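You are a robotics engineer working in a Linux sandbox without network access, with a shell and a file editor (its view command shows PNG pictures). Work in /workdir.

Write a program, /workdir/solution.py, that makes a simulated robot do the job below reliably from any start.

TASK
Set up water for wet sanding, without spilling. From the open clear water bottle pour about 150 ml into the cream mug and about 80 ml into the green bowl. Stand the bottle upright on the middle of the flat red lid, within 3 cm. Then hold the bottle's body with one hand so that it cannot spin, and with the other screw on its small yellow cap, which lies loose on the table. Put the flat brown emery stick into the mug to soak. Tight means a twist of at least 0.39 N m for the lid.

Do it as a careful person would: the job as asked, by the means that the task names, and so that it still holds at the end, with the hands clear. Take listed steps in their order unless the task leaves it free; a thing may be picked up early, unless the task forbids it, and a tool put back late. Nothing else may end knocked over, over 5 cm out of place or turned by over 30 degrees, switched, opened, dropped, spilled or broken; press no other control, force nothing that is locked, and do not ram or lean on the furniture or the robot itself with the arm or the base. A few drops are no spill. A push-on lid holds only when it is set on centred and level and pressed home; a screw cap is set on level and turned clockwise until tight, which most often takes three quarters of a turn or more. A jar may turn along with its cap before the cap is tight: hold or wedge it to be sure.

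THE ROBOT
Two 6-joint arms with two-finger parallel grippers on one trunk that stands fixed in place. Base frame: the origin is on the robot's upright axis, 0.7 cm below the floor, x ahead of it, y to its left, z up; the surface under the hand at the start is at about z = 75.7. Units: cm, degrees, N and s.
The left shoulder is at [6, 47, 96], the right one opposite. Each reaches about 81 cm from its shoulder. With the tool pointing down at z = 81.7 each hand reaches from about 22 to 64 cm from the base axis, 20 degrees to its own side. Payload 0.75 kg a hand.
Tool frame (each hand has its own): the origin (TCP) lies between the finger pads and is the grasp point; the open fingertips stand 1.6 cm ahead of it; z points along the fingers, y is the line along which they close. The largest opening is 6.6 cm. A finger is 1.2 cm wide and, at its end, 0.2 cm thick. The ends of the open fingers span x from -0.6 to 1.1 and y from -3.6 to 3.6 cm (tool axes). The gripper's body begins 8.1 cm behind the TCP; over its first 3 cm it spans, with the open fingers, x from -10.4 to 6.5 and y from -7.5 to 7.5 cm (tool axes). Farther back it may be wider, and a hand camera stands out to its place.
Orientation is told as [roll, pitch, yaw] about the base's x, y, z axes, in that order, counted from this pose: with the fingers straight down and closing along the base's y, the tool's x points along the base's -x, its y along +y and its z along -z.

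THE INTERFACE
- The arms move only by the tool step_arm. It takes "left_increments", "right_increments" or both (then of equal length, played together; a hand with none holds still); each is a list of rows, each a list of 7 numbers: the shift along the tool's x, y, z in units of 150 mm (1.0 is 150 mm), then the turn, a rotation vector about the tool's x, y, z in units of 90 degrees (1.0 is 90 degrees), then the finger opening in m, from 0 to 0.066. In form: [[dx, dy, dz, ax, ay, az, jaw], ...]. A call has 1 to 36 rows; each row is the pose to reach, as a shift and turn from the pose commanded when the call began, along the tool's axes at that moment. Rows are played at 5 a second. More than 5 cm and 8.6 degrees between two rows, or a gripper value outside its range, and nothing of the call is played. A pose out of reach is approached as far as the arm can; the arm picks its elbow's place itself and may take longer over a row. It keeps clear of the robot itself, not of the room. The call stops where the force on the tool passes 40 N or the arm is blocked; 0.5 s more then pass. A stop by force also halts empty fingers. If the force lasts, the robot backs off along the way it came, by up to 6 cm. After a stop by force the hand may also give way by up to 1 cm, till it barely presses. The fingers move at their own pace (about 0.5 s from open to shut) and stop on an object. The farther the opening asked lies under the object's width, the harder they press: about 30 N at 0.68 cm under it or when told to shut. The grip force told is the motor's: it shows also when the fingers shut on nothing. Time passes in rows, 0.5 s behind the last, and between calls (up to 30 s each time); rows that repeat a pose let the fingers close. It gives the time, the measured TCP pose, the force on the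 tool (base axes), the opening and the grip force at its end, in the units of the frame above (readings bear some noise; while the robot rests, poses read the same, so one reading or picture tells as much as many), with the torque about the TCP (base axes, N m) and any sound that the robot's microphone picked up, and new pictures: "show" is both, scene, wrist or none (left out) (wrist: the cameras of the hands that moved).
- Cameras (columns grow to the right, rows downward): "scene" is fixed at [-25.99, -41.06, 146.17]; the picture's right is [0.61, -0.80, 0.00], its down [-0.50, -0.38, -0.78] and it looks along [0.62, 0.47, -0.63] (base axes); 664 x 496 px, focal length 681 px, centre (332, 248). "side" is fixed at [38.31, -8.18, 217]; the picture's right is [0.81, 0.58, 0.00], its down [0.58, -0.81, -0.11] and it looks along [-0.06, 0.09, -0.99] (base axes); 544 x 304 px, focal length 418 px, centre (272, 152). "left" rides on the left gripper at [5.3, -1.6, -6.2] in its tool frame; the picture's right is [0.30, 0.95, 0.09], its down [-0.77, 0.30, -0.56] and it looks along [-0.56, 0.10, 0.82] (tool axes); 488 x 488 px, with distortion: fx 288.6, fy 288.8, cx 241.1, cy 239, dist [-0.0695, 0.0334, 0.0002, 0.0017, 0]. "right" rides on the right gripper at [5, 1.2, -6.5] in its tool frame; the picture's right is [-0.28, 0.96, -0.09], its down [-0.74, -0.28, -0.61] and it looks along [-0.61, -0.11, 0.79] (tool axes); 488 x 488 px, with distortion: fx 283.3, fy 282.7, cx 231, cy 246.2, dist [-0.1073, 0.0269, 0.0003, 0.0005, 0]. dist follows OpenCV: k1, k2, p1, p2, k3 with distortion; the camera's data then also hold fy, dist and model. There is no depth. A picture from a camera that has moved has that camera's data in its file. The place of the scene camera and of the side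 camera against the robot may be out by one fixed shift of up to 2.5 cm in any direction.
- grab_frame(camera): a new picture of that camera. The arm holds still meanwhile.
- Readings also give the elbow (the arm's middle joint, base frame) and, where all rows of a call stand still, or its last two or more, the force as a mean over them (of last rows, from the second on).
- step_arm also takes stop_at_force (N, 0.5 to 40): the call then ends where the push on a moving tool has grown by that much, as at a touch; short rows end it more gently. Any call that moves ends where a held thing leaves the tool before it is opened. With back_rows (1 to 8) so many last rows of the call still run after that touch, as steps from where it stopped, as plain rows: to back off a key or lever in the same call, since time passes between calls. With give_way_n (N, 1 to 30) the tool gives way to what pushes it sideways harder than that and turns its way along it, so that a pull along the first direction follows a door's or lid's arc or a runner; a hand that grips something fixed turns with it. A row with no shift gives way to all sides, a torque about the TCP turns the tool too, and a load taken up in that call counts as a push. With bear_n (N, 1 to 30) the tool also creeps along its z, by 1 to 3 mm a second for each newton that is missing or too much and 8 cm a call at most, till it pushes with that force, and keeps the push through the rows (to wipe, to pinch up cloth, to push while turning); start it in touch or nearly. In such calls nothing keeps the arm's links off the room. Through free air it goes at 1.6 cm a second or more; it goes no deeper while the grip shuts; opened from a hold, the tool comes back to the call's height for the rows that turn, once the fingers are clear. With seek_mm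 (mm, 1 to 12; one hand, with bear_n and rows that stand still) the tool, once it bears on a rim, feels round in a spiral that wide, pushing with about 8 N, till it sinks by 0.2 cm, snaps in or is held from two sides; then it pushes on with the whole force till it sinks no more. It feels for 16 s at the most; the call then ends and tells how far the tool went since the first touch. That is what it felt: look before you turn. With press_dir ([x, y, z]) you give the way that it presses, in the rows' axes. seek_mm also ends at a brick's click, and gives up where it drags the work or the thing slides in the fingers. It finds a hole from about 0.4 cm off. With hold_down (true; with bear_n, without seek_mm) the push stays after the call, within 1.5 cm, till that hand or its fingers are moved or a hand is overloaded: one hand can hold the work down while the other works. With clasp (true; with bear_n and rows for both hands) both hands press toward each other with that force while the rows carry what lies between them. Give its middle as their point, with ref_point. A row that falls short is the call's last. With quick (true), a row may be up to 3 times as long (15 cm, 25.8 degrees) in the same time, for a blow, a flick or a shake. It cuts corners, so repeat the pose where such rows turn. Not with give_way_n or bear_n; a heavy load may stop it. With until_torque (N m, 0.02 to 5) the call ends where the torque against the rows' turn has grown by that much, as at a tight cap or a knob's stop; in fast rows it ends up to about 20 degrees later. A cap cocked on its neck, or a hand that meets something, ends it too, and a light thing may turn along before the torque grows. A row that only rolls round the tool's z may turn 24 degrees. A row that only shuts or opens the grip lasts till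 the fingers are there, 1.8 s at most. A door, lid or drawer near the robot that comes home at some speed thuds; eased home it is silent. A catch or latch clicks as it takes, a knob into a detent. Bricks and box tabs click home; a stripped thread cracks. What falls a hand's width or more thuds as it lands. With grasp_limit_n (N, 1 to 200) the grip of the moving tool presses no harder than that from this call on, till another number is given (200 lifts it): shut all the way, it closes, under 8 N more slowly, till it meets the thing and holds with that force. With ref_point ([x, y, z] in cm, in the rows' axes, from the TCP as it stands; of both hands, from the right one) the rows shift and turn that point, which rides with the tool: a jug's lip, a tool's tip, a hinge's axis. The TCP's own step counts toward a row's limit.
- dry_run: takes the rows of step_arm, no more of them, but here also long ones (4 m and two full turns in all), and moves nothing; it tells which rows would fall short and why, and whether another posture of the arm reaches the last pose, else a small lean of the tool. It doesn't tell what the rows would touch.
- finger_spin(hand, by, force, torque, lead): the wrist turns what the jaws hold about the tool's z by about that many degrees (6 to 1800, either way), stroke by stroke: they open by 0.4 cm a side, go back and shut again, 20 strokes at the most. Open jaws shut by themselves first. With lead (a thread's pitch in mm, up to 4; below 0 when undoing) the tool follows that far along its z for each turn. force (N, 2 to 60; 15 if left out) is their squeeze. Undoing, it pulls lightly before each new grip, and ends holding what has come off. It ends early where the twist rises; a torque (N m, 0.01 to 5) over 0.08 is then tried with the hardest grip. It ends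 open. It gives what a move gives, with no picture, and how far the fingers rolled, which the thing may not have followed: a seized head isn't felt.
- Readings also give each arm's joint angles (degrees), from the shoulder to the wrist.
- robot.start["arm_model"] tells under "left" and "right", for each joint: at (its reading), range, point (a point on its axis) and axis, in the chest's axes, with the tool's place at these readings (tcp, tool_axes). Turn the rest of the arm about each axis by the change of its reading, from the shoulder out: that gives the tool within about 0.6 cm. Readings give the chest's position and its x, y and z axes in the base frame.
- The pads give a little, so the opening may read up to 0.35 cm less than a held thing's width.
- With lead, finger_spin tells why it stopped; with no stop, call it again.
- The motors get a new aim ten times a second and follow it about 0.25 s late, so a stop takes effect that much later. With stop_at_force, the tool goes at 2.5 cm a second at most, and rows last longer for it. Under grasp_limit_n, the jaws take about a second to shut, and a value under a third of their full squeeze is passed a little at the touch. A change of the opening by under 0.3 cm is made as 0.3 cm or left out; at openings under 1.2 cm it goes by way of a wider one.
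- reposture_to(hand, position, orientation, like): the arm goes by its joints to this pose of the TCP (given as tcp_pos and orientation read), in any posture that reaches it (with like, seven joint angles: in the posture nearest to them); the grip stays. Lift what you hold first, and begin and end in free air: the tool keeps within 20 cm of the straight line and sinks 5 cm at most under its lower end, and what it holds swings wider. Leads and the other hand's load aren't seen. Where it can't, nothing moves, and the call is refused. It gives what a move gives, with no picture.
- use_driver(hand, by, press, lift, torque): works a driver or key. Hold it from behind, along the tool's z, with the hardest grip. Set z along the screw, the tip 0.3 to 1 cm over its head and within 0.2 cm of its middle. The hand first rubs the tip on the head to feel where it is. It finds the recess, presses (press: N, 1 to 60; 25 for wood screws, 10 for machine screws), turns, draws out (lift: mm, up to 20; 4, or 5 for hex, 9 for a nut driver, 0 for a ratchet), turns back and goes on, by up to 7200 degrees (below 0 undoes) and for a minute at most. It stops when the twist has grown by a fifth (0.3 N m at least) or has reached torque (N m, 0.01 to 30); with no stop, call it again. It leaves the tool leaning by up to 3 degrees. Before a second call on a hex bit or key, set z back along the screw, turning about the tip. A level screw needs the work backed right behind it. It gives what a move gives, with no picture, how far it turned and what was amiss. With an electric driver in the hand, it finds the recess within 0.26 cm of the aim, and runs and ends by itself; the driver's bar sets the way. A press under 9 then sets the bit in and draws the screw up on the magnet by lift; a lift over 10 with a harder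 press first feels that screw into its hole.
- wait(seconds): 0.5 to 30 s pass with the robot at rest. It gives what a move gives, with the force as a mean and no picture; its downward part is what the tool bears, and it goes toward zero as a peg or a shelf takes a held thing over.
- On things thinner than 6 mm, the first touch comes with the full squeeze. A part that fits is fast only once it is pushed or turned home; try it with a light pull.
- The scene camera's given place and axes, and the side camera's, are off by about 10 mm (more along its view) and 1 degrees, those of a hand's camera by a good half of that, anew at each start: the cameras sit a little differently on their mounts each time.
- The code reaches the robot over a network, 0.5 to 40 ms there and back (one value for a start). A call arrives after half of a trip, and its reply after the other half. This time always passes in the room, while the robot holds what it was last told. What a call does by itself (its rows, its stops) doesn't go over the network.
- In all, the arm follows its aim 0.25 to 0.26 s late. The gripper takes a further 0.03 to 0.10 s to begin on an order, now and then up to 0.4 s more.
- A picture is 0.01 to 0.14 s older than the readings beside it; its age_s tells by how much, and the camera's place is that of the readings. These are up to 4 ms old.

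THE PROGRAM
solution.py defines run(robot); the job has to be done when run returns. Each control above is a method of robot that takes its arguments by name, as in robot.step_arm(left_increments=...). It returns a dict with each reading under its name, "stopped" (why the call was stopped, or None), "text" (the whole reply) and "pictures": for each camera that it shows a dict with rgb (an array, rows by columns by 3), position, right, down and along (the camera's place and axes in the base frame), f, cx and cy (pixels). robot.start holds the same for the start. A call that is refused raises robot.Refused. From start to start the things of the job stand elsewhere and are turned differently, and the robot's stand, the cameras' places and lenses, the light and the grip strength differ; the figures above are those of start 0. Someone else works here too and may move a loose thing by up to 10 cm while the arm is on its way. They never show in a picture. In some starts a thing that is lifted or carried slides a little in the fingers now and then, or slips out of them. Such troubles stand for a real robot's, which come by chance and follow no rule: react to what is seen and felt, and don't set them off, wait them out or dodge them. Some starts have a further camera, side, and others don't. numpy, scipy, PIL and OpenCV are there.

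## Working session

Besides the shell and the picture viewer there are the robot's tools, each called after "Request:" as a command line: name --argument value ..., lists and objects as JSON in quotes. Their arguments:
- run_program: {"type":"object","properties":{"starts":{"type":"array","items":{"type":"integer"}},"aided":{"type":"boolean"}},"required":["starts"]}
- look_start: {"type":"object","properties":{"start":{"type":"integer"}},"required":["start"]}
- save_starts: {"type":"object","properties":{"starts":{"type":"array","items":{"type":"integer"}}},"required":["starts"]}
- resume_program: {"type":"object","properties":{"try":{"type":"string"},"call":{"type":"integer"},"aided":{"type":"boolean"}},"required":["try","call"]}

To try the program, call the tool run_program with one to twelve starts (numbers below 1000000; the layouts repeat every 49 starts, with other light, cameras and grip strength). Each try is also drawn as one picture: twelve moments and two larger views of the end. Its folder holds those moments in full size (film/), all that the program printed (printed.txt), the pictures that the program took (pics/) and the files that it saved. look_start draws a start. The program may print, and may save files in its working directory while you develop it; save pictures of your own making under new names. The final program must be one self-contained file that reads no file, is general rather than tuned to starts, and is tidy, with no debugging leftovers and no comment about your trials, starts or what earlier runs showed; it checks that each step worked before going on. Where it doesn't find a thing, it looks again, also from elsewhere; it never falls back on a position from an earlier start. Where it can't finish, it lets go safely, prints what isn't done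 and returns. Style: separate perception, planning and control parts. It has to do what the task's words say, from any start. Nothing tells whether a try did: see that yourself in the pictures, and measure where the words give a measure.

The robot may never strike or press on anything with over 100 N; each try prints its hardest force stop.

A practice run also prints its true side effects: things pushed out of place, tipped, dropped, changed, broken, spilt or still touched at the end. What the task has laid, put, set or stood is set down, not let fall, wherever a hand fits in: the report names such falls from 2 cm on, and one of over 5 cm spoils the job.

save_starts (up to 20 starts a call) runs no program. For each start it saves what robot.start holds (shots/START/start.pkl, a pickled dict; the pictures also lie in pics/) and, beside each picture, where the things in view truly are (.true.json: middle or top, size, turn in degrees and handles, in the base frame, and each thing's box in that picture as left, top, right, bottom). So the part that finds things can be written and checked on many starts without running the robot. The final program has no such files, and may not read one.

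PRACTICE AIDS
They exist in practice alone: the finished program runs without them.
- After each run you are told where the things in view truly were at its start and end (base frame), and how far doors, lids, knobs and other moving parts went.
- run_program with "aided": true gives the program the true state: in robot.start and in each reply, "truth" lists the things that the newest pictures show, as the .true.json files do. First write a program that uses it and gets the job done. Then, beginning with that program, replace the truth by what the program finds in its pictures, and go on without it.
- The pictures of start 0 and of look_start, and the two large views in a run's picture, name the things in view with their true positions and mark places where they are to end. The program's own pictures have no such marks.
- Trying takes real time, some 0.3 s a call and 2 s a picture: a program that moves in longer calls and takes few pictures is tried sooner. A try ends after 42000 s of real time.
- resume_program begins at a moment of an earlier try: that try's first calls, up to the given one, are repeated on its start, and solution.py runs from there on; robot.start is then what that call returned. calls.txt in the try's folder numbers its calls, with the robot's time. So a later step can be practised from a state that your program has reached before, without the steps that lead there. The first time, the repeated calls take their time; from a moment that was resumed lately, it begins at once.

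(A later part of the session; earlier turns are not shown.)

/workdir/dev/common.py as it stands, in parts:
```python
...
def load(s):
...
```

```bash
cd /workdir; cat src/60_moves*; cat src/05_facts*
```

```text
# ---------------------------------------------------------------- planning: grasps, views and the moves of each step

def pinch(along, pitch, roll):
    """A grip by the fingertips, whose lowest corner stays just over the table."""
    axes = tool_axes(180, pitch, roll)
    height = 0.05 + 0.55 * np.sin(np.radians(pitch)) + 0.7 * abs(np.cos(np.radians(pitch)))
    return pose([along, 0, height] - 1.1 * axes[:, 2], axes)


GRIPS = {"bottle": [pose(10 * EZ, tool_axes(0, pitch)) for pitch in (15, 24)],
         "cap": [pinch(0, pitch, 180) for pitch in (45, 56, 70, 90, 110, 128)],
         "stick": [pinch(*choice) for choice in itertools.product((5.5, 3), (42, 55, 72, 90, 108, 128), (0, 180))]}
STEADYING_GRIPS = [pose(10.6 * EZ, tool_axes(0, pitch)) for pitch in (0, 7, 14, 20)]
SCREWING_GRIP = shifted(pinch(0, 90, 180), 0.1 * EZ)
STROKE = 60
WIDTHS = {"bottle": 5.8, "cap": 2.9, "stick": 1.7}
OPENINGS = {"bottle": OPEN, "cap": 4.6, "stick": 3.6}
YAWS = np.arange(0, 360, 10)

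# The lip's way as the bottle tips: tilt, distance short of the vessel's middle, height over the table.
LIP_WAYS = {"mug": np.array([[52, 3.5, 18.4], [64, 1.2, 14.2], [72, 0.5, 12.0], [82, 0.5, 11.4], [95, 0.5, 11.5]]),
            "bowl": np.array([[58, 4.0, 16.6], [70, 2.5, 12.2], [80, 1.0, 8.2], [88, 1.0, 7.6], [101, 1.0, 7.4]])}


def way_to_grip(name, grip):
    """Three poses of the tool in the thing's frame: to look from, to go in from, and the grip itself.

    The open fingers barely span the bottle, so they come down over its shoulder, which centres it.
    """
    if name == "bottle":
        return shifted(grip, [[-6, 0, 17 - grip[2, 3]], [0, 0, 17 - grip[2, 3]], [0, 0, 0]])
    return grip @ pose(np.outer([-9, -3, 0], EZ))


def plan_approach(limb, name, grips, stands, costs=0.0):
    """The hand's way to a thing, or away from it, for the best of some stands and grips (costs: stands by grips)."""
    yaws = np.zeros(1) if SHAPES[name].long else YAWS
    ways = spun(EZ, yaws)[:, None] @ np.array([way_to_grip(name, grip) for grip in grips])[:, None]
    tools = np.array(stands)[:, None, None, None] @ ways
    costs = np.broadcast_to(np.asarray(costs)[..., None], tools.shape[:3]).ravel()
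    bare = limb.supposing(opening=OPENINGS[name], cargo=NO_BALLS)
    return choose(bare, Room(limb.world, [name]), tools.reshape(-1, 3, 4, 4), costs)


def after_grasp(limb, name, grip, joints):
    return limb.supposing(joints=joints, opening=WIDTHS[name]).hold(name, grip)


def plan_grasp(limb, name, use):
    """The approach that best serves a use of the thing; the plan's index tells its grip."""
    plans = []
    for index, grip in enumerate(GRIPS[name]):
        plan = plan_approach(limb.supposing(load=name), name, [grip], [limb.world.stand(name)])
        if plan.side:
            cost = plan.cost + use(after_grasp(limb, name, grip, plan.joints[0])).cost
            plans.append(plan._replace(cost=cost, index=index))
    return cheapest(plans)


def use_costs(limb, name, use):
    """What a use of a thing would cost this arm in each of the grips."""
    return np.array([use(after_grasp(limb, name, grip, PARKED * [1, 1, 1, 1, -1, 1])).cost for grip in GRIPS[name]])


def free_stands(world, name):
    """Stands on bare cloth for a thing, as near to both shoulders as can be."""
    room = Room(world, [name])
    yaws = np.arange(0, 360, 30) if SHAPES[name].long else np.zeros(1)
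    stands = pose(world.free_spots[:, None], turn(EZ, yaws))
    length = BLOCKS[name][0] * np.outer(np.linspace(-1, 1, 9), EX)
    points = carry(stands, length)
    gaps = np.minimum(room.gaps(points), room.clutter_gaps(points)).min(axis=2) - sum(BLOCKS[name][1:3])
    reach = np.max([norm(world.free_spots - arm.shoulder, axis=1) for arm in world.kinematics.values()], axis=0)
    chosen = []
    for i in np.argsort(reach - 2 * np.minimum(gaps.max(axis=1), 4)):
        if gaps[i].max() > 2 and all(norm(world.free_spots[i] - world.free_spots[k]) > 3.5 for k in chosen):
            chosen.append(i)
    return stands[chosen[:24]][gaps[chosen[:24]] > 2]


def plan_putting_aside(limb):
    stands = [limb.world.stand(limb.load), *free_stands(limb.world, limb.load)]
    return plan_approach(limb, limb.load, [limb.grip], stands)


def relay(takers, name, use, stands):
    """A use for whoever has the thing: to set it on a stand from which a taker can pick it up for the real use."""
    later = [use_costs(taker, name, use) for taker in takers]
    costs = [[min(plan_approach(taker.supposing(load=name), name, GRIPS[name], [stand], cost).cost
                  for taker, cost in zip(takers, later))] for stand in stands]
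    return lambda limb: plan_approach(limb, name, [limb.grip], stands, costs) if costs else Plan()


def plan_taking(limbs, name, use):
    """The grasp that serves a use, or else one from which the thing can be set down and gripped anew."""
    plan = cheapest(plan_grasp(limb, name, use) for limb in limbs)
    if plan.side:
        return plan
    passing = relay(limbs, name, use, free_stands(limbs[0].world, name))
    return cheapest(plan_grasp(limb, name, passing) for limb in limbs)


def plan_view(limb, target, distances, elevations, other=None, subject=None, unlike=(), taste=None, aim=None):
    """A posture, unlike some earlier ones, in which the hand camera sees a point.

    `taste` prices the view's angles, and `aim` is the point's direction in the camera's frame.
    """
    world, outward = limb.world, heading(target - limb.kinematics.shoulder)
    distance, azimuth, elevation, roll = combinations(distances, outward + YAWS[::2], elevations, YAWS[3::4])
    axes = tool_axes(azimuth, elevation, roll)
    if aim is None:
        aim = [0.55 * MIRROR[limb.side], -0.55, 1] if limb.load == "bottle" else [0, -0.3, 1]
    eyes = pose(target - axes[..., 2] * distance[:, None], axes)
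    tools = eyes @ inv(world.mount(limb.side) @ pose(axes=turn_onto(EZ, aim)))
    sight = np.linspace(eyes[:, :3, 3], target + EZ, 14, axis=1)[:, 1:]
    carried = [arm.load for arm in (limb, other) if arm]
    gaps = Room(world, carried + [subject], other).gaps(sight).min(axis=1)
    costs = np.interp(gaps, (-1.5, 0, 2.5), (40, 15, 0)) * bool(subject)
    costs = costs + 0.15 * (distance - distances[0]) + 0.1 * np.abs(elevation - elevations[0])
    if taste:
        costs = costs + taste(azimuth, elevation)
    for joints in unlike:
        apart = small_vector(inv(world.tool(limb.side, joints)) @ tools)
        costs = costs + 6 * np.exp(-norm(apart[:, :3], axis=1) / 15) + 6 * np.exp(-norm(apart[:, 3:], axis=1) / 50)
    if limb.load == "bottle":
        costs = np.where((tools @ inv(limb.grip))[:, 2, 2] > 0.55, costs, np.inf)
    return choose(limb, Room(world, carried, other), tools[:, None], costs)


def tipped_bottle(world, vessel, toward, spin, tilts):
    """Frames of the bottle as it tips toward an azimuth over a vessel; `spin` turns it about its own axis."""
    way = LIP_WAYS[vessel]
    short, height = (np.interp(tilts, way[:, 0], way[:, k]) for k in (1, 2))
    lips = pose(np.stack([-short, 0 * short, height], axis=-1), turn(EY, tilts))
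    return (pose(world.foot(vessel), turn(EZ, toward)) @ lips
            @ pose([-LIP_RADIUS, 0, -BOTTLE_HEIGHT], turn(EZ, spin)))


POUR_CHOICES = combinations(YAWS, [spin for spin in range(-110, 111, 10) if abs(spin) > 20])


def plan_watching(limb, vessel, toward, pourer=None):
    """A view into a vessel from before or beside the bottle, past the other arm in all its pouring postures.

    From far off the camera gets higher by looking between its fingers.
    """
    def taste(azimuth, elevation):
        aside = np.abs((azimuth - toward) % 360 - 180)
        shallow = 6 * ramp(elevation, 52, 39) + 8 * ramp(elevation, 44, 39) * (vessel == "mug")
        return np.interp(aside, (40, 90, 120), (0, 4, 40)) + shallow

    mouth = limb.world.foot(vessel) + BLOCKS[vessel][3] * EZ
    view = partial(plan_view, limb, mouth, other=pourer, subject=vessel, taste=taste)
    near = view((22, 26, 31, 37, 44), (56, 62, 50, 44))
    far = view((50, 57, 64, 71, 78, 85), (50, 46, 44, 42, 39) if vessel == "mug" else (50, 44, 37, 30),
               aim=carry(inv(limb.world.mount(limb.side)), -1.5 * EZ))
    return cheapest([near, far._replace(cost=far.cost + 5)])


def pouring(limbs, vessel):
    """The use of the bottle for pouring, in a direction that lets the other hand watch.

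    How much the pouring arm hinders the view is reckoned only for the directions that look best.
    """
    toward, spin = POUR_CHOICES
    watchers, free_views = {OTHER[limb.side]: limb.supposing().hold(None, None) for limb in limbs}, {}
    for side, watcher in watchers.items():
        watcher = watcher.supposing(world=watcher.world.supposing("bottle", 0, 0))
        costs = [min(plan_watching(watcher, vessel, azimuth).cost, 80) for azimuth in YAWS[::2]]
        free_views[side] = np.interp(toward, YAWS[::2], costs, period=360)

    def plan_pour(limb):
        tools = tipped_bottle(limb.world, vessel, toward[:, None], spin[:, None], LIP_WAYS[vessel][:, 0]) @ limb.grip
        views, checked = free_views[limb.side].copy(), np.zeros(len(toward), bool)
        while True:
            plan = choose(limb, Room(limb.world, ["bottle"]), tools, views / 2 + 2 * ramp(abs(spin), 80, 30))
            if not plan.side or checked[plan.index]:
                return plan
            view = plan_watching(watchers[limb.side], vessel, toward[plan.index], limb.supposing(joints=plan.joints))
            alike = (toward == toward[plan.index]) & (spin * spin[plan.index] > 0)
            views[alike], checked[alike] = np.maximum(views[alike], view.cost - 7), True

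    return plan_pour


def bottle_stand(world):
    """The bottle goes on the lid's middle, a little toward an arm that would barely reach its cap or its body."""
    lid = world.stand("lid")
    near, far = sorted((carry(inv(lid), arm.shoulder) * [1, 1, 0] for arm in world.kinematics.values()), key=norm)
    toward = unit(near) * ramp(norm(near), 49, 54)
    toward += unit(far) * np.interp(norm(far), (73, 78, 88, 98), (0, 0.7, 0.7, 0))
    return lid @ pose(toward * [2.1, 0.5, 0] + LID_HEIGHT * EZ)


def plan_standing(limb):
    return plan_approach(limb, "bottle", [limb.grip], [bottle_stand(limb.world)])


def plan_capping(limb, other=None):
    """The hand comes down on the neck, at first leaning back to spare its reach, with its camera looking under the cap.

    If the other hand holds the bottle, a stroke of screwing follows.
    """
    neck = limb.world.foot("bottle") + CAP_SEAT * EZ
    back = unit((limb.kinematics.shoulder - neck) * [1, 1, 0])
    way = pose(neck + np.outer([3.4, 2, 0], EZ), turn(np.cross(EZ, back), np.array([9, 2, 0])))
    tools = way @ spun(EZ, YAWS)[:, None] @ limb.grip
    if other:
        tools = np.concatenate([tools, tools[:, 2:] @ spun(EZ, np.array([0.5, 1.1]) * STROKE)], axis=1)
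    slant = angle_between((limb.grip @ limb.world.mount(limb.side))[:3, 3], EZ)
    room = Room(limb.world, ["cap", "bottle"], other)
    return choose(limb.supposing(opening=OPENINGS["cap"]), room, tools, np.interp(slant, (20, 27, 50), (40, 4, 0)))


def plan_side_view(limb, capper):
    """A level view of the neck, across that of the hand which holds the cap."""
    neck = limb.world.foot("bottle") + CAP_SEAT * EZ
    closing = heading(capper.tool[-1, :3, 1])
    return plan_view(limb, neck, (17, 21, 26, 34, 45, 58, 72), (2, 8, 15), capper,
                     taste=lambda azimuth, _: 6 * np.abs(np.sin(np.radians(azimuth - closing))))


def plan_screwing(limb, holder):
    return plan_capping(limb.supposing(grip=SCREWING_GRIP), holder)


def plan_steadying(limb, other):
    """How one hand holds the standing bottle, counting what it costs the other to turn the cap."""
    plans = [plan_approach(limb, "bottle", [grip], [limb.world.stand("bottle")]) for grip in STEADYING_GRIPS]
    return cheapest(plan._replace(cost=plan.cost + plan_screwing(other, limb.supposing(joints=plan.joints[2])).cost)
                    for plan in plans if plan.side)


def plan_offering(limb):
    """The bottle is held out toward the other arm."""
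    shoulder = limb.world.kinematics[OTHER[limb.side]].shoulder
    stands = [pose(shoulder + [ahead, -34 * MIRROR[limb.side], up]) for ahead in (24, 29) for up in (-15, -11)]
    return plan_approach(limb, "bottle", [limb.grip], stands)


def plan_soaking(limb):
    """The stick goes into the mug with its abrasive end first, leaning nearly as it will rest; the hand draws back."""
    yaw, lean = combinations(YAWS, [-26, -20, -14, 14, 20, 26])
    ends = np.array([[0.3, 0, 13.0], [0.6, 0, 7.0], [1.8, 0, 1.5]]) * np.c_[np.sign(lean), lean * 0, lean**0][:, None]
    sticks = pose(ends, turn(EY, -90 - lean)[:, None]) @ pose([8, 0, -0.5])
    tools = pose(limb.world.foot("mug"), turn(EZ, yaw))[:, None] @ sticks @ limb.grip
    tools = np.concatenate([tools, tools[:, 2:] @ pose(-4 * EZ)], axis=1)
    bare = limb.supposing(opening=OPENINGS["stick"], cargo=NO_BALLS)
    return choose(bare, Room(limb.world, ["stick"]), tools, 0.15 * abs(abs(lean) - 23))


# ---------------------------------------------------------------- the job and its things (cm, degrees, ml, N)

PORTIONS = {"mug": 150.0, "bowl": 80.0}
CAP_TORQUE = 0.48

NOMINAL_TABLE = 75.5
BENCH_EDGE, BENCH_TOP = 19.8, 83.6
BOTTLE_HEIGHT, LIP_RADIUS, LID_HEIGHT = 21.3, 1.1, 2.3
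CAP_SEAT = 20.7

# Heights inside a vessel, from its floor to its mouth, and its radius there.
INSIDES = {"mug": np.array([[0.6, 3.2], [1.0, 3.45], [9.4, 3.55]]),
           "bowl": np.array([[0.35, 3.4], [0.5, 3.6], [1.5, 3.9], [2.5, 4.2], [3.9, 5.05]])}
# Weights of red, green and blue that tell a vessel's dry wall from water.
WALL_COLOURS = {"mug": [0.5, 0.5, -1.0], "bowl": [-0.25, 0.5, -0.25]}
# For how many pictures' time the level read goes on rising once the bottle tips back.
AFTERFLOWS = {"mug": 0.3, "bowl": 0.6}

# Half length, half width and corner radius of the room that a thing takes up, and its height.
BLOCKS = {"bottle": (0, 0, 3.3, 14.5), "mug": (0, 0, 4.0, 9.6), "bowl": (0, 0, 6.2, 4.5),
          "lid": (5.6, 1.9, 3.0, 2.6), "cap": (0, 0, 1.5, 1.4), "stick": (7.9, 0.8, 0.1, 1.0)}
# Radius and height of the bottle's shoulder and of its neck.
BOTTLE_TOP = [(2.7, 17.5), (1.9, 22.0)]
```

```bash
cd /workdir; cat dev/tl.py; cat dev/mk.sh; ls runs/037_start458; grep -n "" runs/037_start458/printed.txt | sed -n 1,5p | cut -c1-250; wc -l runs/037_start458/printed.txt
```

```text
# timeline of a plain run: calls with their pictures
import sys,glob,os
d=f'/workdir/runs/{sys.argv[1]}'; L=[l.split() for l in open(d+'/calls.txt')]
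P=[os.path.basename(p)[:-4] for p in sorted(glob.glob(d+'/pics/*.png')) if not os.path.basename(p).startswith('000')]
k=0; out=[]
for l in L:
    if l[3]=='grab_frame':
        n,c=P[k].split('_'); k+=1; t=n+dict(left='L',right='R',scene='S',side='D')[c]
    else: t=f"[{l[0]}:{float(l[1]):.0f}{'' if l[3]=='step_arm' else l[3]}{' '.join(l[4:])}]"
    if int(sys.argv[2])<=int(l[0])<=int(sys.argv[3]): out.append(t)
print(' '.join(out))
#!/bin/sh
python3 -c "
import glob
P=[open(f).read().strip('\n') for f in sorted(glob.glob('/workdir/src/*.py'))]
open('/workdir/dev/sol.py','w').write(P[0]+'\n\n'+'\n\n\n'.join(P[1:])+'\n')"
[ -n "$1" ] && cat /workdir/dev/sol.py /workdir/dev/harness.py /workdir/dev/$1.py > /workdir/solution.py
exit 0
calls.txt
film
film.png
log.pkl
notes.pkl
pics
printed.txt
solution.py
1:[0 t=0]  survey()
2:[1 t=6]  r travel([ 10.  -35.  115.    0.2  40.   61.8]) -> None dq=[ 0.6  0.6 -0.1 -0.9  0.   0.6] q=[ 11. -34. 115.  -1.  40.  62.] F=[8.7, 2.0, 8.7] jaw=6.6 0.0 
3:[2 t=8]  l travel([ 61.8 -17.2 106.9  -0.   81.8  32.3]) -> None dq=[-0.1  0.9 -0.2  0.  -0.1  0.2] q=[ 62. -16. 107.   0.  82.  32.] F=[7.4, -11.6, 5.1] jaw=6.6 0.0 
4:[4 t=14]  l travel([ 22.5  15.8  77.6  41.5  81.1 132.7]) -> None dq=[-0.1 -0.2  0.2  0.  -0.2 -0.4] q=[ 22.  16.  78.  42.  81. 132.] F=[-13.9, 5.5, -4.9] jaw=6.6 0.1 
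5:[7 t=27]  l travel([101.1  25.6  70.7 -55.1  90.8 -91.3]) -> None dq=[ 0.  -0.4 -0.3  0.5  0.2 -0.2] q=[101.  25.  70. -55.  91. -92.] F=[1.3, -0.3, 4.9] jaw=6.6 0.0 
304 runs/037_start458/printed.txt
```

```bash
cd /workdir; grep -n "stand_bottle" runs/037_start458/printed.txt | cut -c1-100; awk '/stand_bottle/{f=1} f{print}' runs/037_start458/printed.txt | sed -n 1,60p | cut -c1-330
```

```text
93:[244 t=294]  stand_bottle()
114:[263 t=326]  stand_bottle() RAISED Failed("the bottle stands off the lid's middle")
116:[263 t=326]  stand_bottle()
244:[389 t=527]  stand_bottle()
304:                                                                                                
[244 t=294]  stand_bottle()
[244 t=294]   bring(bottle, ., lid)
[244 t=294]    take(bottle, .)
[244 t=294]    take(bottle, .) -> (right,Plan(0.3 right #32 [ 63.  23. 127.  21. -43.  -6.]))  
[245 t=299]   l travel([ 10.  -35.  115.   65.8  31.5 108.6]) -> None dq=[ 0.4  1.  -0.5 -1.  -0.5  1.2] q=[ 10. -34. 114.  65.  31. 110.] F=[11.0, -2.8, 7.2] jaw=6.55 0.0 
[246 t=304]   r travel([ 65.9   6.7 139.   25.9 -39.1 -10.1]) -> None dq=[-0.   0.6  0.1 -0.6 -0.5  0.8] q=[ 66.   7. 139.  25. -40.  -9.] F=[2.5, 1.1, 6.5] jaw=5.17 18.2 
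[249 t=304]    glance(right, lid) -> False lid [-0.  -0.3 -1. ] sc9si9; bowl [-0.1 -0.2  0.1] sc10si9; mug [ 0.  -0.3  0.1] sc7si6; cap [-0.  -0.3  0. ] sc9si10; bottle [16.4  8.4 -6.3] ; stick [ 0.  -0.3  0.1] sc10si8; slack [0. 0. 0. 0. 0. 0.] 
[249 t=304]    find(lid)
[250 t=308]    l travel([ 46.2   0.6 125.7  67.5  30.1  75.8]) -> None dq=[-0.2 -0.4 -0.1 -0.2 -0.1 -0.2] q=[ 46.   0. 126.  67.  30.  76.] F=[2.7, 0.3, 6.6] jaw=6.55 0.1 
[253 t=308]    find(lid) -> None lid [-0.  -0.3 -1. ] le8sc9si8; bowl [-0.1 -0.2  0.1] ; mug [ 0.  -0.3  0.1] ; cap [-0.  -0.3  0. ] ; bottle [16.4  8.4 -6.2] ; stick [ 0.  -0.3  0.1]  
[253 t=308]   bring(bottle, ., lid) -> (right,Plan(0.3 right #32 [ 63.  23. 127.  21. -43.  -6.]))  
[253 t=308]   set_down(right, Plan(0.3 right #32 [ 63.  23. 127.  21. -43.  -6.]))
[254 t=312]   l travel([ 10.  -35.  115.   67.3  30.   75.6]) -> None dq=[-0.3  0.2  0.2  0.1  0.4 -0.4] q=[ 10. -35. 115.  67.  30.  75.] F=[2.6, -1.6, -5.0] jaw=6.55 0.2 
[255 t=314]   r travel([ 63.3  14.3 126.5  24.  -33.9 -10.5]) -> None dq=[-0.1 -0.   0.   0.1  0.2 -0.2] q=[ 63.  14. 126.  24. -34. -11.] F=[1.6, 1.7, 5.5] jaw=5.17 17.7 
[256 t=317]   r line([30.4 -3.5 90.2]) -> None err=[-0.04 -0.01  0.04] [-0.2 -0.4 -0.1] q=[ 63.  18. 128.  20. -35.  -4.] F=[1.9, 2.3, 5.0] jaw=5.17 18.0 
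[257 t=320]   r line([30.4 -3.5 88.2]) -> None err=[-0.02  0.36  1.59] [ 2.2 -1.1  0.4] q=[ 62.  20. 128.  18. -40.  -1.] F=[-3.2, -1.9, 16.6] jaw=5.15 17.4 
[257 t=320]    let_go(right)
[258 t=321]    r set_jaw(6.60) -> None q=[ 62.  22. 129.  18. -39.  -1.] F=[-1.3, 1.6, 2.8] jaw=6.55 0.1 
[259 t=324]    r line([30.3 -3.3 95.2]) -> None err=[-0.07 -0.04 -0.61] [-0.4  0.6  0.1] q=[ 62.  12. 128.  21. -30.  -5.] F=[0.1, -0.8, -10.1] jaw=6.55 0.0 
[260 t=326]    r line([26.7 -8.2 95. ]) -> None err=[ 0.01 -0.06 -0.03] [-0.2  0.2  0.1] q=[ 65.   3. 140.  23. -34.  -5.] F=[8.5, 11.4, -5.9] jaw=6.55 0.0 
[263 t=326]   glance(right, bottle) -> True lid [-0.  -0.3 -0.9] le8sc9si9; bowl [-0.1 -0.2  0.1] sc10si9; mug [ 0.1 -0.4  0.2] ri7sc7si6; cap [-0.  -0.3  0.1] sc9si10; bottle [ 1.1 -0.1  0.4] si5ri8sc10; stick [ 0.  -0.3  0.1] sc10si8; slack [ 0.03  0.03  0.05  0.01  0.   -0.01] 
[263 t=326]  stand_bottle() RAISED Failed("the bottle stands off the lid's middle")
[263 t=326]  recover()
[263 t=326]  stand_bottle()
[263 t=326]   bring(bottle, ., lid)
[263 t=326]    take(bottle, .)
[263 t=326]     pick_up(bottle, Plan(0.3 right #0 [ 57.  27. 129.   3. -49.   3.]))
[263 t=326]      reach(right, bottle, Plan(0.3 right #0 [ 57.  27. 129.   3. -49.   3.]), 6.60)
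[264 t=329]      r travel([ 56.9   6.3 141.4   2.1 -41.7   4. ]) -> None dq=[ 0.1 -0.1  0.3  0.2 -0.9 -0.2] q=[ 57.   6. 142.   2. -43.   4.] F=[-6.7, -8.1, 3.3] jaw=6.55 0.0 
[267 t=329]       glance(right, bottle) -> True lid [-0.  -0.3 -0.9] le8sc9si9; bowl [-0.1 -0.2  0.1] sc10si9; mug [ 0.1 -0.4  0.2] ri5sc7si6; cap [ 0.  -0.3  0.1] sc8si10; bottle [ 1.1 -0.1  0.4] ri9sc10si6; stick [ 0.  -0.3  0.1] sc10si7; slack [ 0.04  0.01  0.    0.08  0.09 -0.05] 
[268 t=332]      r line([31.5 -3.4 94.6]) -> None err=[-0.11  0.16 -0.19] [-0.5 -0.1  0.2] q=[ 57.  14. 128.   2. -36.   4.] F=[-6.5, -9.1, 1.8] jaw=6.55 0.1 
[269 t=332]       glance(right, bottle) -> True lid [-0.  -0.3 -0.9] le8sc9si9; bowl [-0.1 -0.2  0.1] sc10si9; mug [ 0.1 -0.4  0.2] sc7si6ri4; cap [ 0.  -0.4  0.1] sc8si10; bottle [ 1.2 -0.   0.4] ri6; stick [ 0.  -0.3  0.1] sc10si7; slack [-0.01  0.01  0.01 -0.04 -0.08  0.  ] 
[270 t=334]      r line([31.6 -3.3 94.6]) -> None err=[ 0.13  0.03 -0.12] [-0.2  0.3 -0.2] q=[ 57.  14. 128.   2. -36.   4.] F=[-0.5, 3.3, -8.1] jaw=6.55 0.0 
[271 t=338]      r line([31.6 -3.3 87.6]) -> None err=[0.08 0.07 0.28] [0.4 0.2 0. ] q=[ 57.  26. 128.   2. -49.   4.] F=[-5.6, -7.2, 6.7] jaw=6.55 0.2 
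[272 t=339]      r line([31.6 -3.3 87.6]) -> None err=[0.04 0.02 0.07] [ 0.4 -0.   0.1] q=[ 57.  27. 128.   2. -50.   4.] F=[2.1, 2.3, 6.9] jaw=6.58 0.1 
[272 t=339]      reach(right, bottle, Plan(0.3 right #0 [ 57.  27. 129.   3. -49.   3.]), 6.60) -> True  
[273 t=341]      r set_jaw(0, 5) -> None q=[ 57.  27. 128.   3. -50.   4.] F=[1.6, 1.7, 4.7] jaw=5.3 19.0 
[273 t=341]      grasp(right, bottle) -> None grip [-0.01  0.    9.98] 
[274 t=344]     r line([31.6 -3.4 94.6]) -> None err=[-0.01 -0.01  0.53] [ 0.1 -0.5 -0.2] q=[ 57.  14. 128.   3. -37.   3.] F=[1.9, 0.5, -11.3] jaw=5.15 17.9 
[274 t=344]    take(bottle, .) -> (right,Plan(0.1 right #33 [ 57.  29. 125.  -2. -48.   6.]))  
[275 t=345]   r travel([ 55.4   8.9 138.3  -4.4 -41.7   7.7]) -> None dq=[ 0.1  0.   0.1  0.3 -0.3 -0.3] q=[ 56.   9. 138.  -4. -42.   7.] F=[5.2, 10.4, -10.5] jaw=5.15 19.2 
[278 t=345]    glance(right, lid) -> False lid [ 0.  -0.4 -0.9] sc10si9; bowl [-0.1 -0.2  0.1] sc10si9; mug [ 0.1 -0.4  0.2] ri6sc7si6; cap [ 0.  -0.4  0.1] sc9si10; bottle [ 3.2  4.8 -6.5] ; stick [ 0.  -0.3  0.1] sc10si7; slack [ 0.01 -0.   -0.   -0.    0.1   0.01] 
[278 t=345]    find(lid)
[279 t=350]    l travel([ 46.2   0.8 125.5  67.2  30.2  76.1]) -> None dq=[ 0.4 -0.2 -0.2 -0.1 -0.7  0.3] q=[ 47.   1. 125.  67.  30.  76.] F=[0.4, 0.0, 5.1] jaw=6.55 0.1 
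[282 t=350]    find(lid) -> None lid [ 0.  -0.4 -0.9] le9sc10si9; bowl [-0.1 -0.2  0.1] ; mug [ 0.1 -0.4  0.2] ri6; cap [ 0.  -0.4  0.1] ; bottle [ 3.2  4.8 -6.5] ; stick [ 0.  -0.3  0.1]  
[282 t=350]   bring(bottle, ., lid) -> (right,Plan(0.1 right #33 [ 57.  29. 125.  -2. -48.   6.]))  cpu 1.2
[282 t=350]   set_down(right, Plan(0.1 right #33 [ 57.  29. 125.  -2. -48.   6.]))
[283 t=354]   l travel([ 10.  -35.  115.   67.1  29.5  76.4]) -> None dq=[-0.3  0.4 -0.2 -0.4  0.5  0.5] q=[ 10. -35. 115.  67.  30.  77.] F=[1.7, -2.7, -6.4] jaw=6.55 0.1 
[284 t=356]   r travel([ 56.6  16.4 125.4  -3.6 -36.3   8. ]) -> None dq=[-0.2  0.3  0.1 -0.1 -0.   0.1] q=[ 56.  17. 126.  -4. -36.   8.] F=[-6.4, -10.5, 1.9] jaw=5.15 18.6 
[285 t=358]   r line([31.9 -0.9 88.5]) -> None err=[0.02 0.05 0.04] [ 0.2  0.1 -0. ] q=[ 57.  27. 123.  -1. -44.   3.] F=[-3.8, -9.0, 6.5] jaw=5.15 18.0 
[286 t=361]   r line([31.9 -0.9 86.5]) -> None err=[-0.    0.47  1.14] [ 1.4 -0.5  0.2] q=[ 58.  30. 122.  -0. -47.   3.] F=[-4.4, -5.9, 11.1] jaw=5.12 17.4 
[286 t=361]    let_go(right)
[287 t=363]    r set_jaw(6.60) -> None q=[ 58.  31. 122.  -0. -47.   3.] F=[-2.1, -3.5, 5.8] jaw=6.6 0.0 
[288 t=366]    r line([31.9 -0.6 94.8]) -> None err=[-0.11  0.02 -0.6 ] [-0.7  0.2  0.5] q=[ 58.  18. 123.  -3. -35.   5.] F=[-1.6, 2.1, -10.2] jaw=6.6 0.1 
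[289 t=368]    r line([29.2 -5.9 94.6]) -> None err=[-0.03 -0.01 -0.13] [-0.1  0.2 -0.3] q=[ 57.  10. 136.  -2. -41.   4.] F=[6.4, 9.3, -8.6] jaw=6.6 0.1 
[292 t=368]   glance(right, bottle) -> True lid [ 0.  -0.4 -0.9] le9sc8si9; bowl [-0.1 -0.2  0.1] sc10si9; mug [ 0.1 -0.4  0.2] ri5sc7si6; cap [ 0.  -0.3  0.1] sc9si10; bottle [ 0.3 -0.1  0.2] ri9sc10si6; stick [ 0.1 -0.3  0.1] sc10si7; slack [ 0.01 -0.01 -0.05  0.02 -0.03  0.03] 
[292 t=368]  set_cap()
[292 t=368]   bring(cap, ., bottle)
[292 t=368]    take(cap, .)
[292 t=368]     pick_up(cap, Plan(5.9 left #4 [ 46.  30. 111.  30.  30. -81.]))
```

```bash
cd /workdir; cat dev/harness.py; cat src/20_pictures* | sed -n '/^def seen_in_hand/,/^def /p'
```

```text
# ================================================================ DEV HARNESS
import pickle,time,traceback,functools
np.set_printoptions(suppress=True,precision=2,linewidth=200)
class Spy:
    def __init__(s,robot):
        s.r=robot; s.start=robot.start; s.Refused=robot.Refused; s.log=[('start',{},robot.start)]; s.truth={}; s.stack=[]; s.upd(robot.start); s.clock=0; s.notes=[]
    def upd(s,o):
        s.clock=o.get('clock',getattr(s,'__dict__').get('clock',0))
        for t in o.get('truth') or []:
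            n=t['name']
            if n=='lid': n='cap' if t['size'][0]<6 else 'lid'
            n={'water bottle':'bottle','emery stick':'stick'}.get(n,n)
            if n=='bowl' and n in s.truth and norm(np.subtract(t['centre'],s.truth[n]['centre']))>11: continue
            s.truth[n]=t
    def __getattr__(s,name):
        def f(**k):
            t=time.time(); o=getattr(s.r,name)(**k); s.log.append((name,dict(k,tag='/'.join(s.stack),real=time.time()-t),o)); s.upd(o)
            if o.get('stopped'): say('STOP',o['stopped'][:200])
            ex=[l for l in o.get('text','').split('\n') if not l.startswith(('left_','right_','clock','chest','stopped','left joints','right joints','stops so far')) and l.strip()]
            if name!='grab_frame' and ex and not all(l.startswith(('played','all ','waited')) for l in ex): say('TEXT',name,ex)
            return o
        return f
BAD=[]
def say(*a):
    if any(isinstance(x,str) and x=='RAISED' for x in a) and not SPY.stack: BAD.append(f'{len(SPY.log)-1}{a[0]}{a[2][6:60]}')
    print(f'[{len(SPY.log)-1} t={SPY.clock:.0f}]'+' '*len(SPY.stack),*a)
def true_foot(n):
    t=SPY.truth.get(n)
    if not t: return np.full(3,np.nan)
    c=np.array([*t['centre'][:2],t['foot_top_z'][0]])
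    return c-1.9*turn(EZ,t['yaw'])@EX if n=='mug' else c
def short(v):
    if isinstance(v,Plan): return f'Plan({v.cost:.1f} {v.side} #{v.index} {v.joints[-1].round() if v.side else ""})'
    if isinstance(v,Limb): return v.side
    if isinstance(v,(str,int,bool,np.bool_)) or v is None: return str(v)
    if isinstance(v,float): return f'{v:.2f}'
    if isinstance(v,tuple): return '('+','.join(map(short,v))+')'
    if isinstance(v,np.ndarray): return str(v[:3,3].round(2 if abs(v[2,3])<5 else 1) if v.shape==(4,4) else v.round(1) if v.size<7 else '#')
    return '.'
def trace(cls,name,after=None,before=True):
    g=getattr(cls,name,None)
    if g is None: return
    @functools.wraps(g)
    def f(self,*a,**k):
        d=f"{getattr(self,'side','')[:1]} {name}({', '.join(map(short,a))})"
        if before: say(d)
        SPY.stack.append(name+''.join(':'+x for x in a if isinstance(x,str))); t=time.process_time()
        try: r=g(self,*a,**k)
        except Exception as e:
            SPY.stack.pop(); say(d,'RAISED',repr(e)[:150]); raise
        SPY.stack.pop(); t=time.process_time()-t
        if after or r is not None: say(d,'->',short(r),after(self,*a) if after else '',f'cpu {t:.1f}' if t>1 else '')
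        return r
    setattr(cls,name,f)
def arm_state(a): return f"q={a.joints.round()} F={a.reading('wrist_force')} jaw={a.opening} {a.reading('finger_force')}"
def world_state(j,*a):
    W=j.world; new=list(W.newest.values()); out=[]
    for n in W.places:
        s=''.join(f'{s.picture.source[:2]}{s.cover*10:.0f}' for s in W.places[n].sightings if s.picture in new)
        out.append(f"{n} {(W.foot(n)-true_foot(n) if SPY.truth else W.foot(n)).round(1)} {s}")
    SPY.notes.append((len(SPY.log)-1,dict(errors=W.errors.copy(),table=W.table_height,places={n:m.where.copy() for n,m in W.places.items()},frames={k:p.frame.copy() for k,p in W.newest.items()},cloths=dict(W.cloths),mounts={k:W.mount(k) for k in W.mounts},grips={k:(a.load,a.grip) for k,a in j.arms.items()},tools={k:a.tool for k,a in j.arms.items()},handles=dict(W.handles))))
    if a and isinstance(a[0],Limb): out.append(f'slack {small_vector(W.arm_errors(a[0].side)[2])}')
    return '; '.join(out)
trace(Arm,'travel',lambda s,g:f'dq={(s.joints-g).round(1)} '+arm_state(s),False)
trace(Arm,'line',lambda s,*T:f'err={s.tool[:3,3]-T[-1][:3,3]} {turn_of(s.tool[:3,:3]@T[-1][:3,:3].T).round(1)} '+arm_state(s),False)
trace(Arm,'set_jaw',lambda s,*T:arm_state(s),False)
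for n_ in ('survey','glance','find'): trace(Worker,n_,world_state,n_!='glance')
for n_ in ('reach','let_go','pick_up','set_down','take','bring'): trace(Worker,n_)
for n_ in ('make_room','stand_bottle','set_cap','screw_cap','soak_stick'): trace(Job,n_)
trace(Job,'tip',lambda s,*a:' '.join(READ)+str(READ.clear() or ''),False)
READ=[]; _read=Gauge.read
def gread(s,p):
    r=_read(s,p); READ.append(f"{SPY.truth.get('bottle',{}).get('tilt','')}:{r:.0f}"); return r
Gauge.read=gread
trace(Worker,'recover')
def cap_true(*a):
    T=SPY.truth
    return f"true {np.subtract(T['cap']['centre'],T['bottle']['centre'])-[0,0,10.7]} {T['cap']['tilt']} {T['bottle']['tilt']}" if T else ''
trace(Job,'cap_offset',cap_true,False)
trace(Job,'stroke',lambda s,a,*r:arm_state(a),False)
trace(Worker,'grasp',lambda s,a,n:f'grip {a.grip[:3,3]}',False)
trace(Job,'pour',lambda s,v:f'POURED {s.poured[v]:.0f}'+str(READ.clear() or ''))
def dump():
    pickle.dump(SPY.log,open('log.pkl','wb')); pickle.dump(SPY.notes,open('notes.pkl','wb'))
def save_world(j,name):
    W=copy.copy(j.world); W.marks=[]; W.fingers=[]; W.slack={}; W.newest={}; W.places={n:Mark(n,m.where) for n,m in W.places.items()}
    pickle.dump({k:v for k,v in vars(W).items() if k not in('kinematics','places')}|{'places':{n:m.where for n,m in W.places.items()}},open(name,'wb'))
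JOB=[]; _init=Job.__init__
def jinit(s,r): _init(s,r); JOB.append(s)
Job.__init__=jinit
real_run=globals().get('run')
def main(robot): real_run(robot)
def run(robot):
    global SPY
    SPY=Spy(robot); t=time.time()
    try: main(SPY)
    except Exception: print(traceback.format_exc())
    dump(); print('REAL',round(time.time()-t),'CPU',round(time.process_time()),'SIM',SPY.clock); print(' '*2600,BAD[:5],[round(float(v)) for v in JOB[0].poured.values()])
def resume(robot,name):
    class U(pickle.Unpickler):
        def persistent_load(s,k): return robot if k=='robot' else SHAPES.get(k) or globals()[k]
        def find_class(s,m,n): return globals()[n] if m.startswith('sol') else super().find_class(m,n)
    j=U(open(f'/workdir/snaps/{name}.pkl','rb')).load(); JOB.append(j); return j
def seen_in_hand(picture, name, expected):
    """The frame at the foot of a held thing as its hand's camera shows it, or None."""
    if name == "bottle":
        frame, clearness = bottle_in_hand(picture, expected)
        return frame if clearness > 0.2 else None
    shape = SHAPES[name]
    sighting = Sighting(picture, shape, expected @ pose(shape.lift * EZ), 24)
    picture.hide(carry(sighting.frame, shape.points), 3)
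    return sighting.frame @ pose(-shape.lift * EZ) if sighting.good else None


def shows_stick(pictures, mug):
```

```bash
cd /workdir; sed -n '/^def bottle_in_hand/,/^def seen_in_hand/p' src/20_pictures.py; python3 - <<'E'
import pickle,numpy as np
np.set_printoptions(suppress=True,precision=2,linewidth=200)
N=pickle.load(open('runs/037_start458/notes.pkl','rb'))
for k,n in N:
    l,g=n['grips']['right']
    if l=='bottle':
        h=n['tools']['right']@np.linalg.inv(g)
        print(k,l,g[:3,3],g[:3,2],g[:3,1],'held',h[:3,3],h[:3,2], n['places']['lid'])
E
```

```text
def bottle_in_hand(picture, expected):
    """The frame of the bottle, which may have slid or tipped between the fingers, and how clearly it shows."""
    def frames(changes):
        return expected @ pose(10 * EZ) @ small_pose(changes) @ pose(-10 * EZ)

    def votes(changes):
        pixels = picture.project(carry(frames(changes), BOTTLE_MARKS))
        on, beside = np.split(np.where(picture.shows(pixels), sample(picture.tint("print"), pixels), np.nan), 2, axis=1)
        return np.nan_to_num(on - beside).mean(axis=1) - changes**2 @ [0.04, 0.1, 0.002, 0.002, 0.0004, 0]

    def best_from(depth):
        changes = np.column_stack(combinations(depth, 0, np.arange(-4, 3, 0.12), 0, np.arange(-12, 13, 1.5), 0))
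        for size in (1, 1, 0.6, 0.6, 0.3, 0.3, 0.15, 0):
            changes = changes[votes(changes).argmax()] + size * nudges
        return changes[0]

    nudges = np.column_stack(combinations(*[[-1, 0, 1]] * 5, 0)) * [0.2, 0.1, 0.1, 1, 1, 0]
    bests = np.array([best_from(depth) for depth in np.arange(-1.8, 1.3, 0.3)])
    return frames(bests[votes(bests).argmax()]), votes(bests).max()


def seen_in_hand(picture, name, expected):
174 bottle [-0.61  0.19 12.11] [ 0.97 -0.   -0.26] [ 0.    1.   -0.01] held [ 59.89 -30.91  79.57] [-0.28  0.79  0.54] [31.74 -0.18 -0.03 93.12]
178 bottle [-0.61  0.19 12.11] [ 0.97 -0.   -0.26] [ 0.    1.   -0.01] held [ 59.89 -30.91  79.55] [-0.28  0.79  0.54] [31.74 -0.18 -0.03 93.11]
183 bottle [-1.08  0.2  11.8 ] [ 0.96 -0.   -0.29] [-0.    1.   -0.01] held [ 59.49 -29.05  81.59] [-0.31  0.78  0.54] [31.75 -0.18 -0.03 93.11]
187 bottle [-1.08  0.2  11.8 ] [ 0.96 -0.   -0.29] [-0.    1.   -0.01] held [ 59.49 -29.05  81.59] [-0.31  0.78  0.54] [31.75 -0.18 -0.03 93.11]
190 bottle [-1.08  0.2  11.8 ] [ 0.96 -0.   -0.29] [-0.    1.   -0.01] held [ 58.88 -29.49  81.49] [-0.29  0.8   0.53] [31.75 -0.18 -0.03 93.12]
249 bottle [-2.1  -0.06 11.61] [ 0.93  0.02 -0.36] [0.   1.   0.05] held [29.31 -5.24 82.69] [-0.08 -0.03  1.  ] [31.77 -0.18 -0.03 93.15]
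253 bottle [-2.1  -0.06 11.61] [ 0.93  0.02 -0.36] [0.   1.   0.05] held [29.36 -5.29 82.68] [-0.08 -0.03  1.  ] [31.77 -0.18 -0.03 93.19]
278 bottle [0.99 0.24 9.79] [ 0.96 -0.01 -0.28] [-0.    1.   -0.04] held [28.48 -7.84 84.64] [ 0.02 -0.04  1.  ] [31.84 -0.28 -0.04 93.44]
282 bottle [0.99 0.24 9.79] [ 0.96 -0.01 -0.28] [-0.    1.   -0.04] held [28.49 -7.84 84.64] [ 0.02 -0.04  1.  ] [31.84 -0.28 -0.04 93.51]
```

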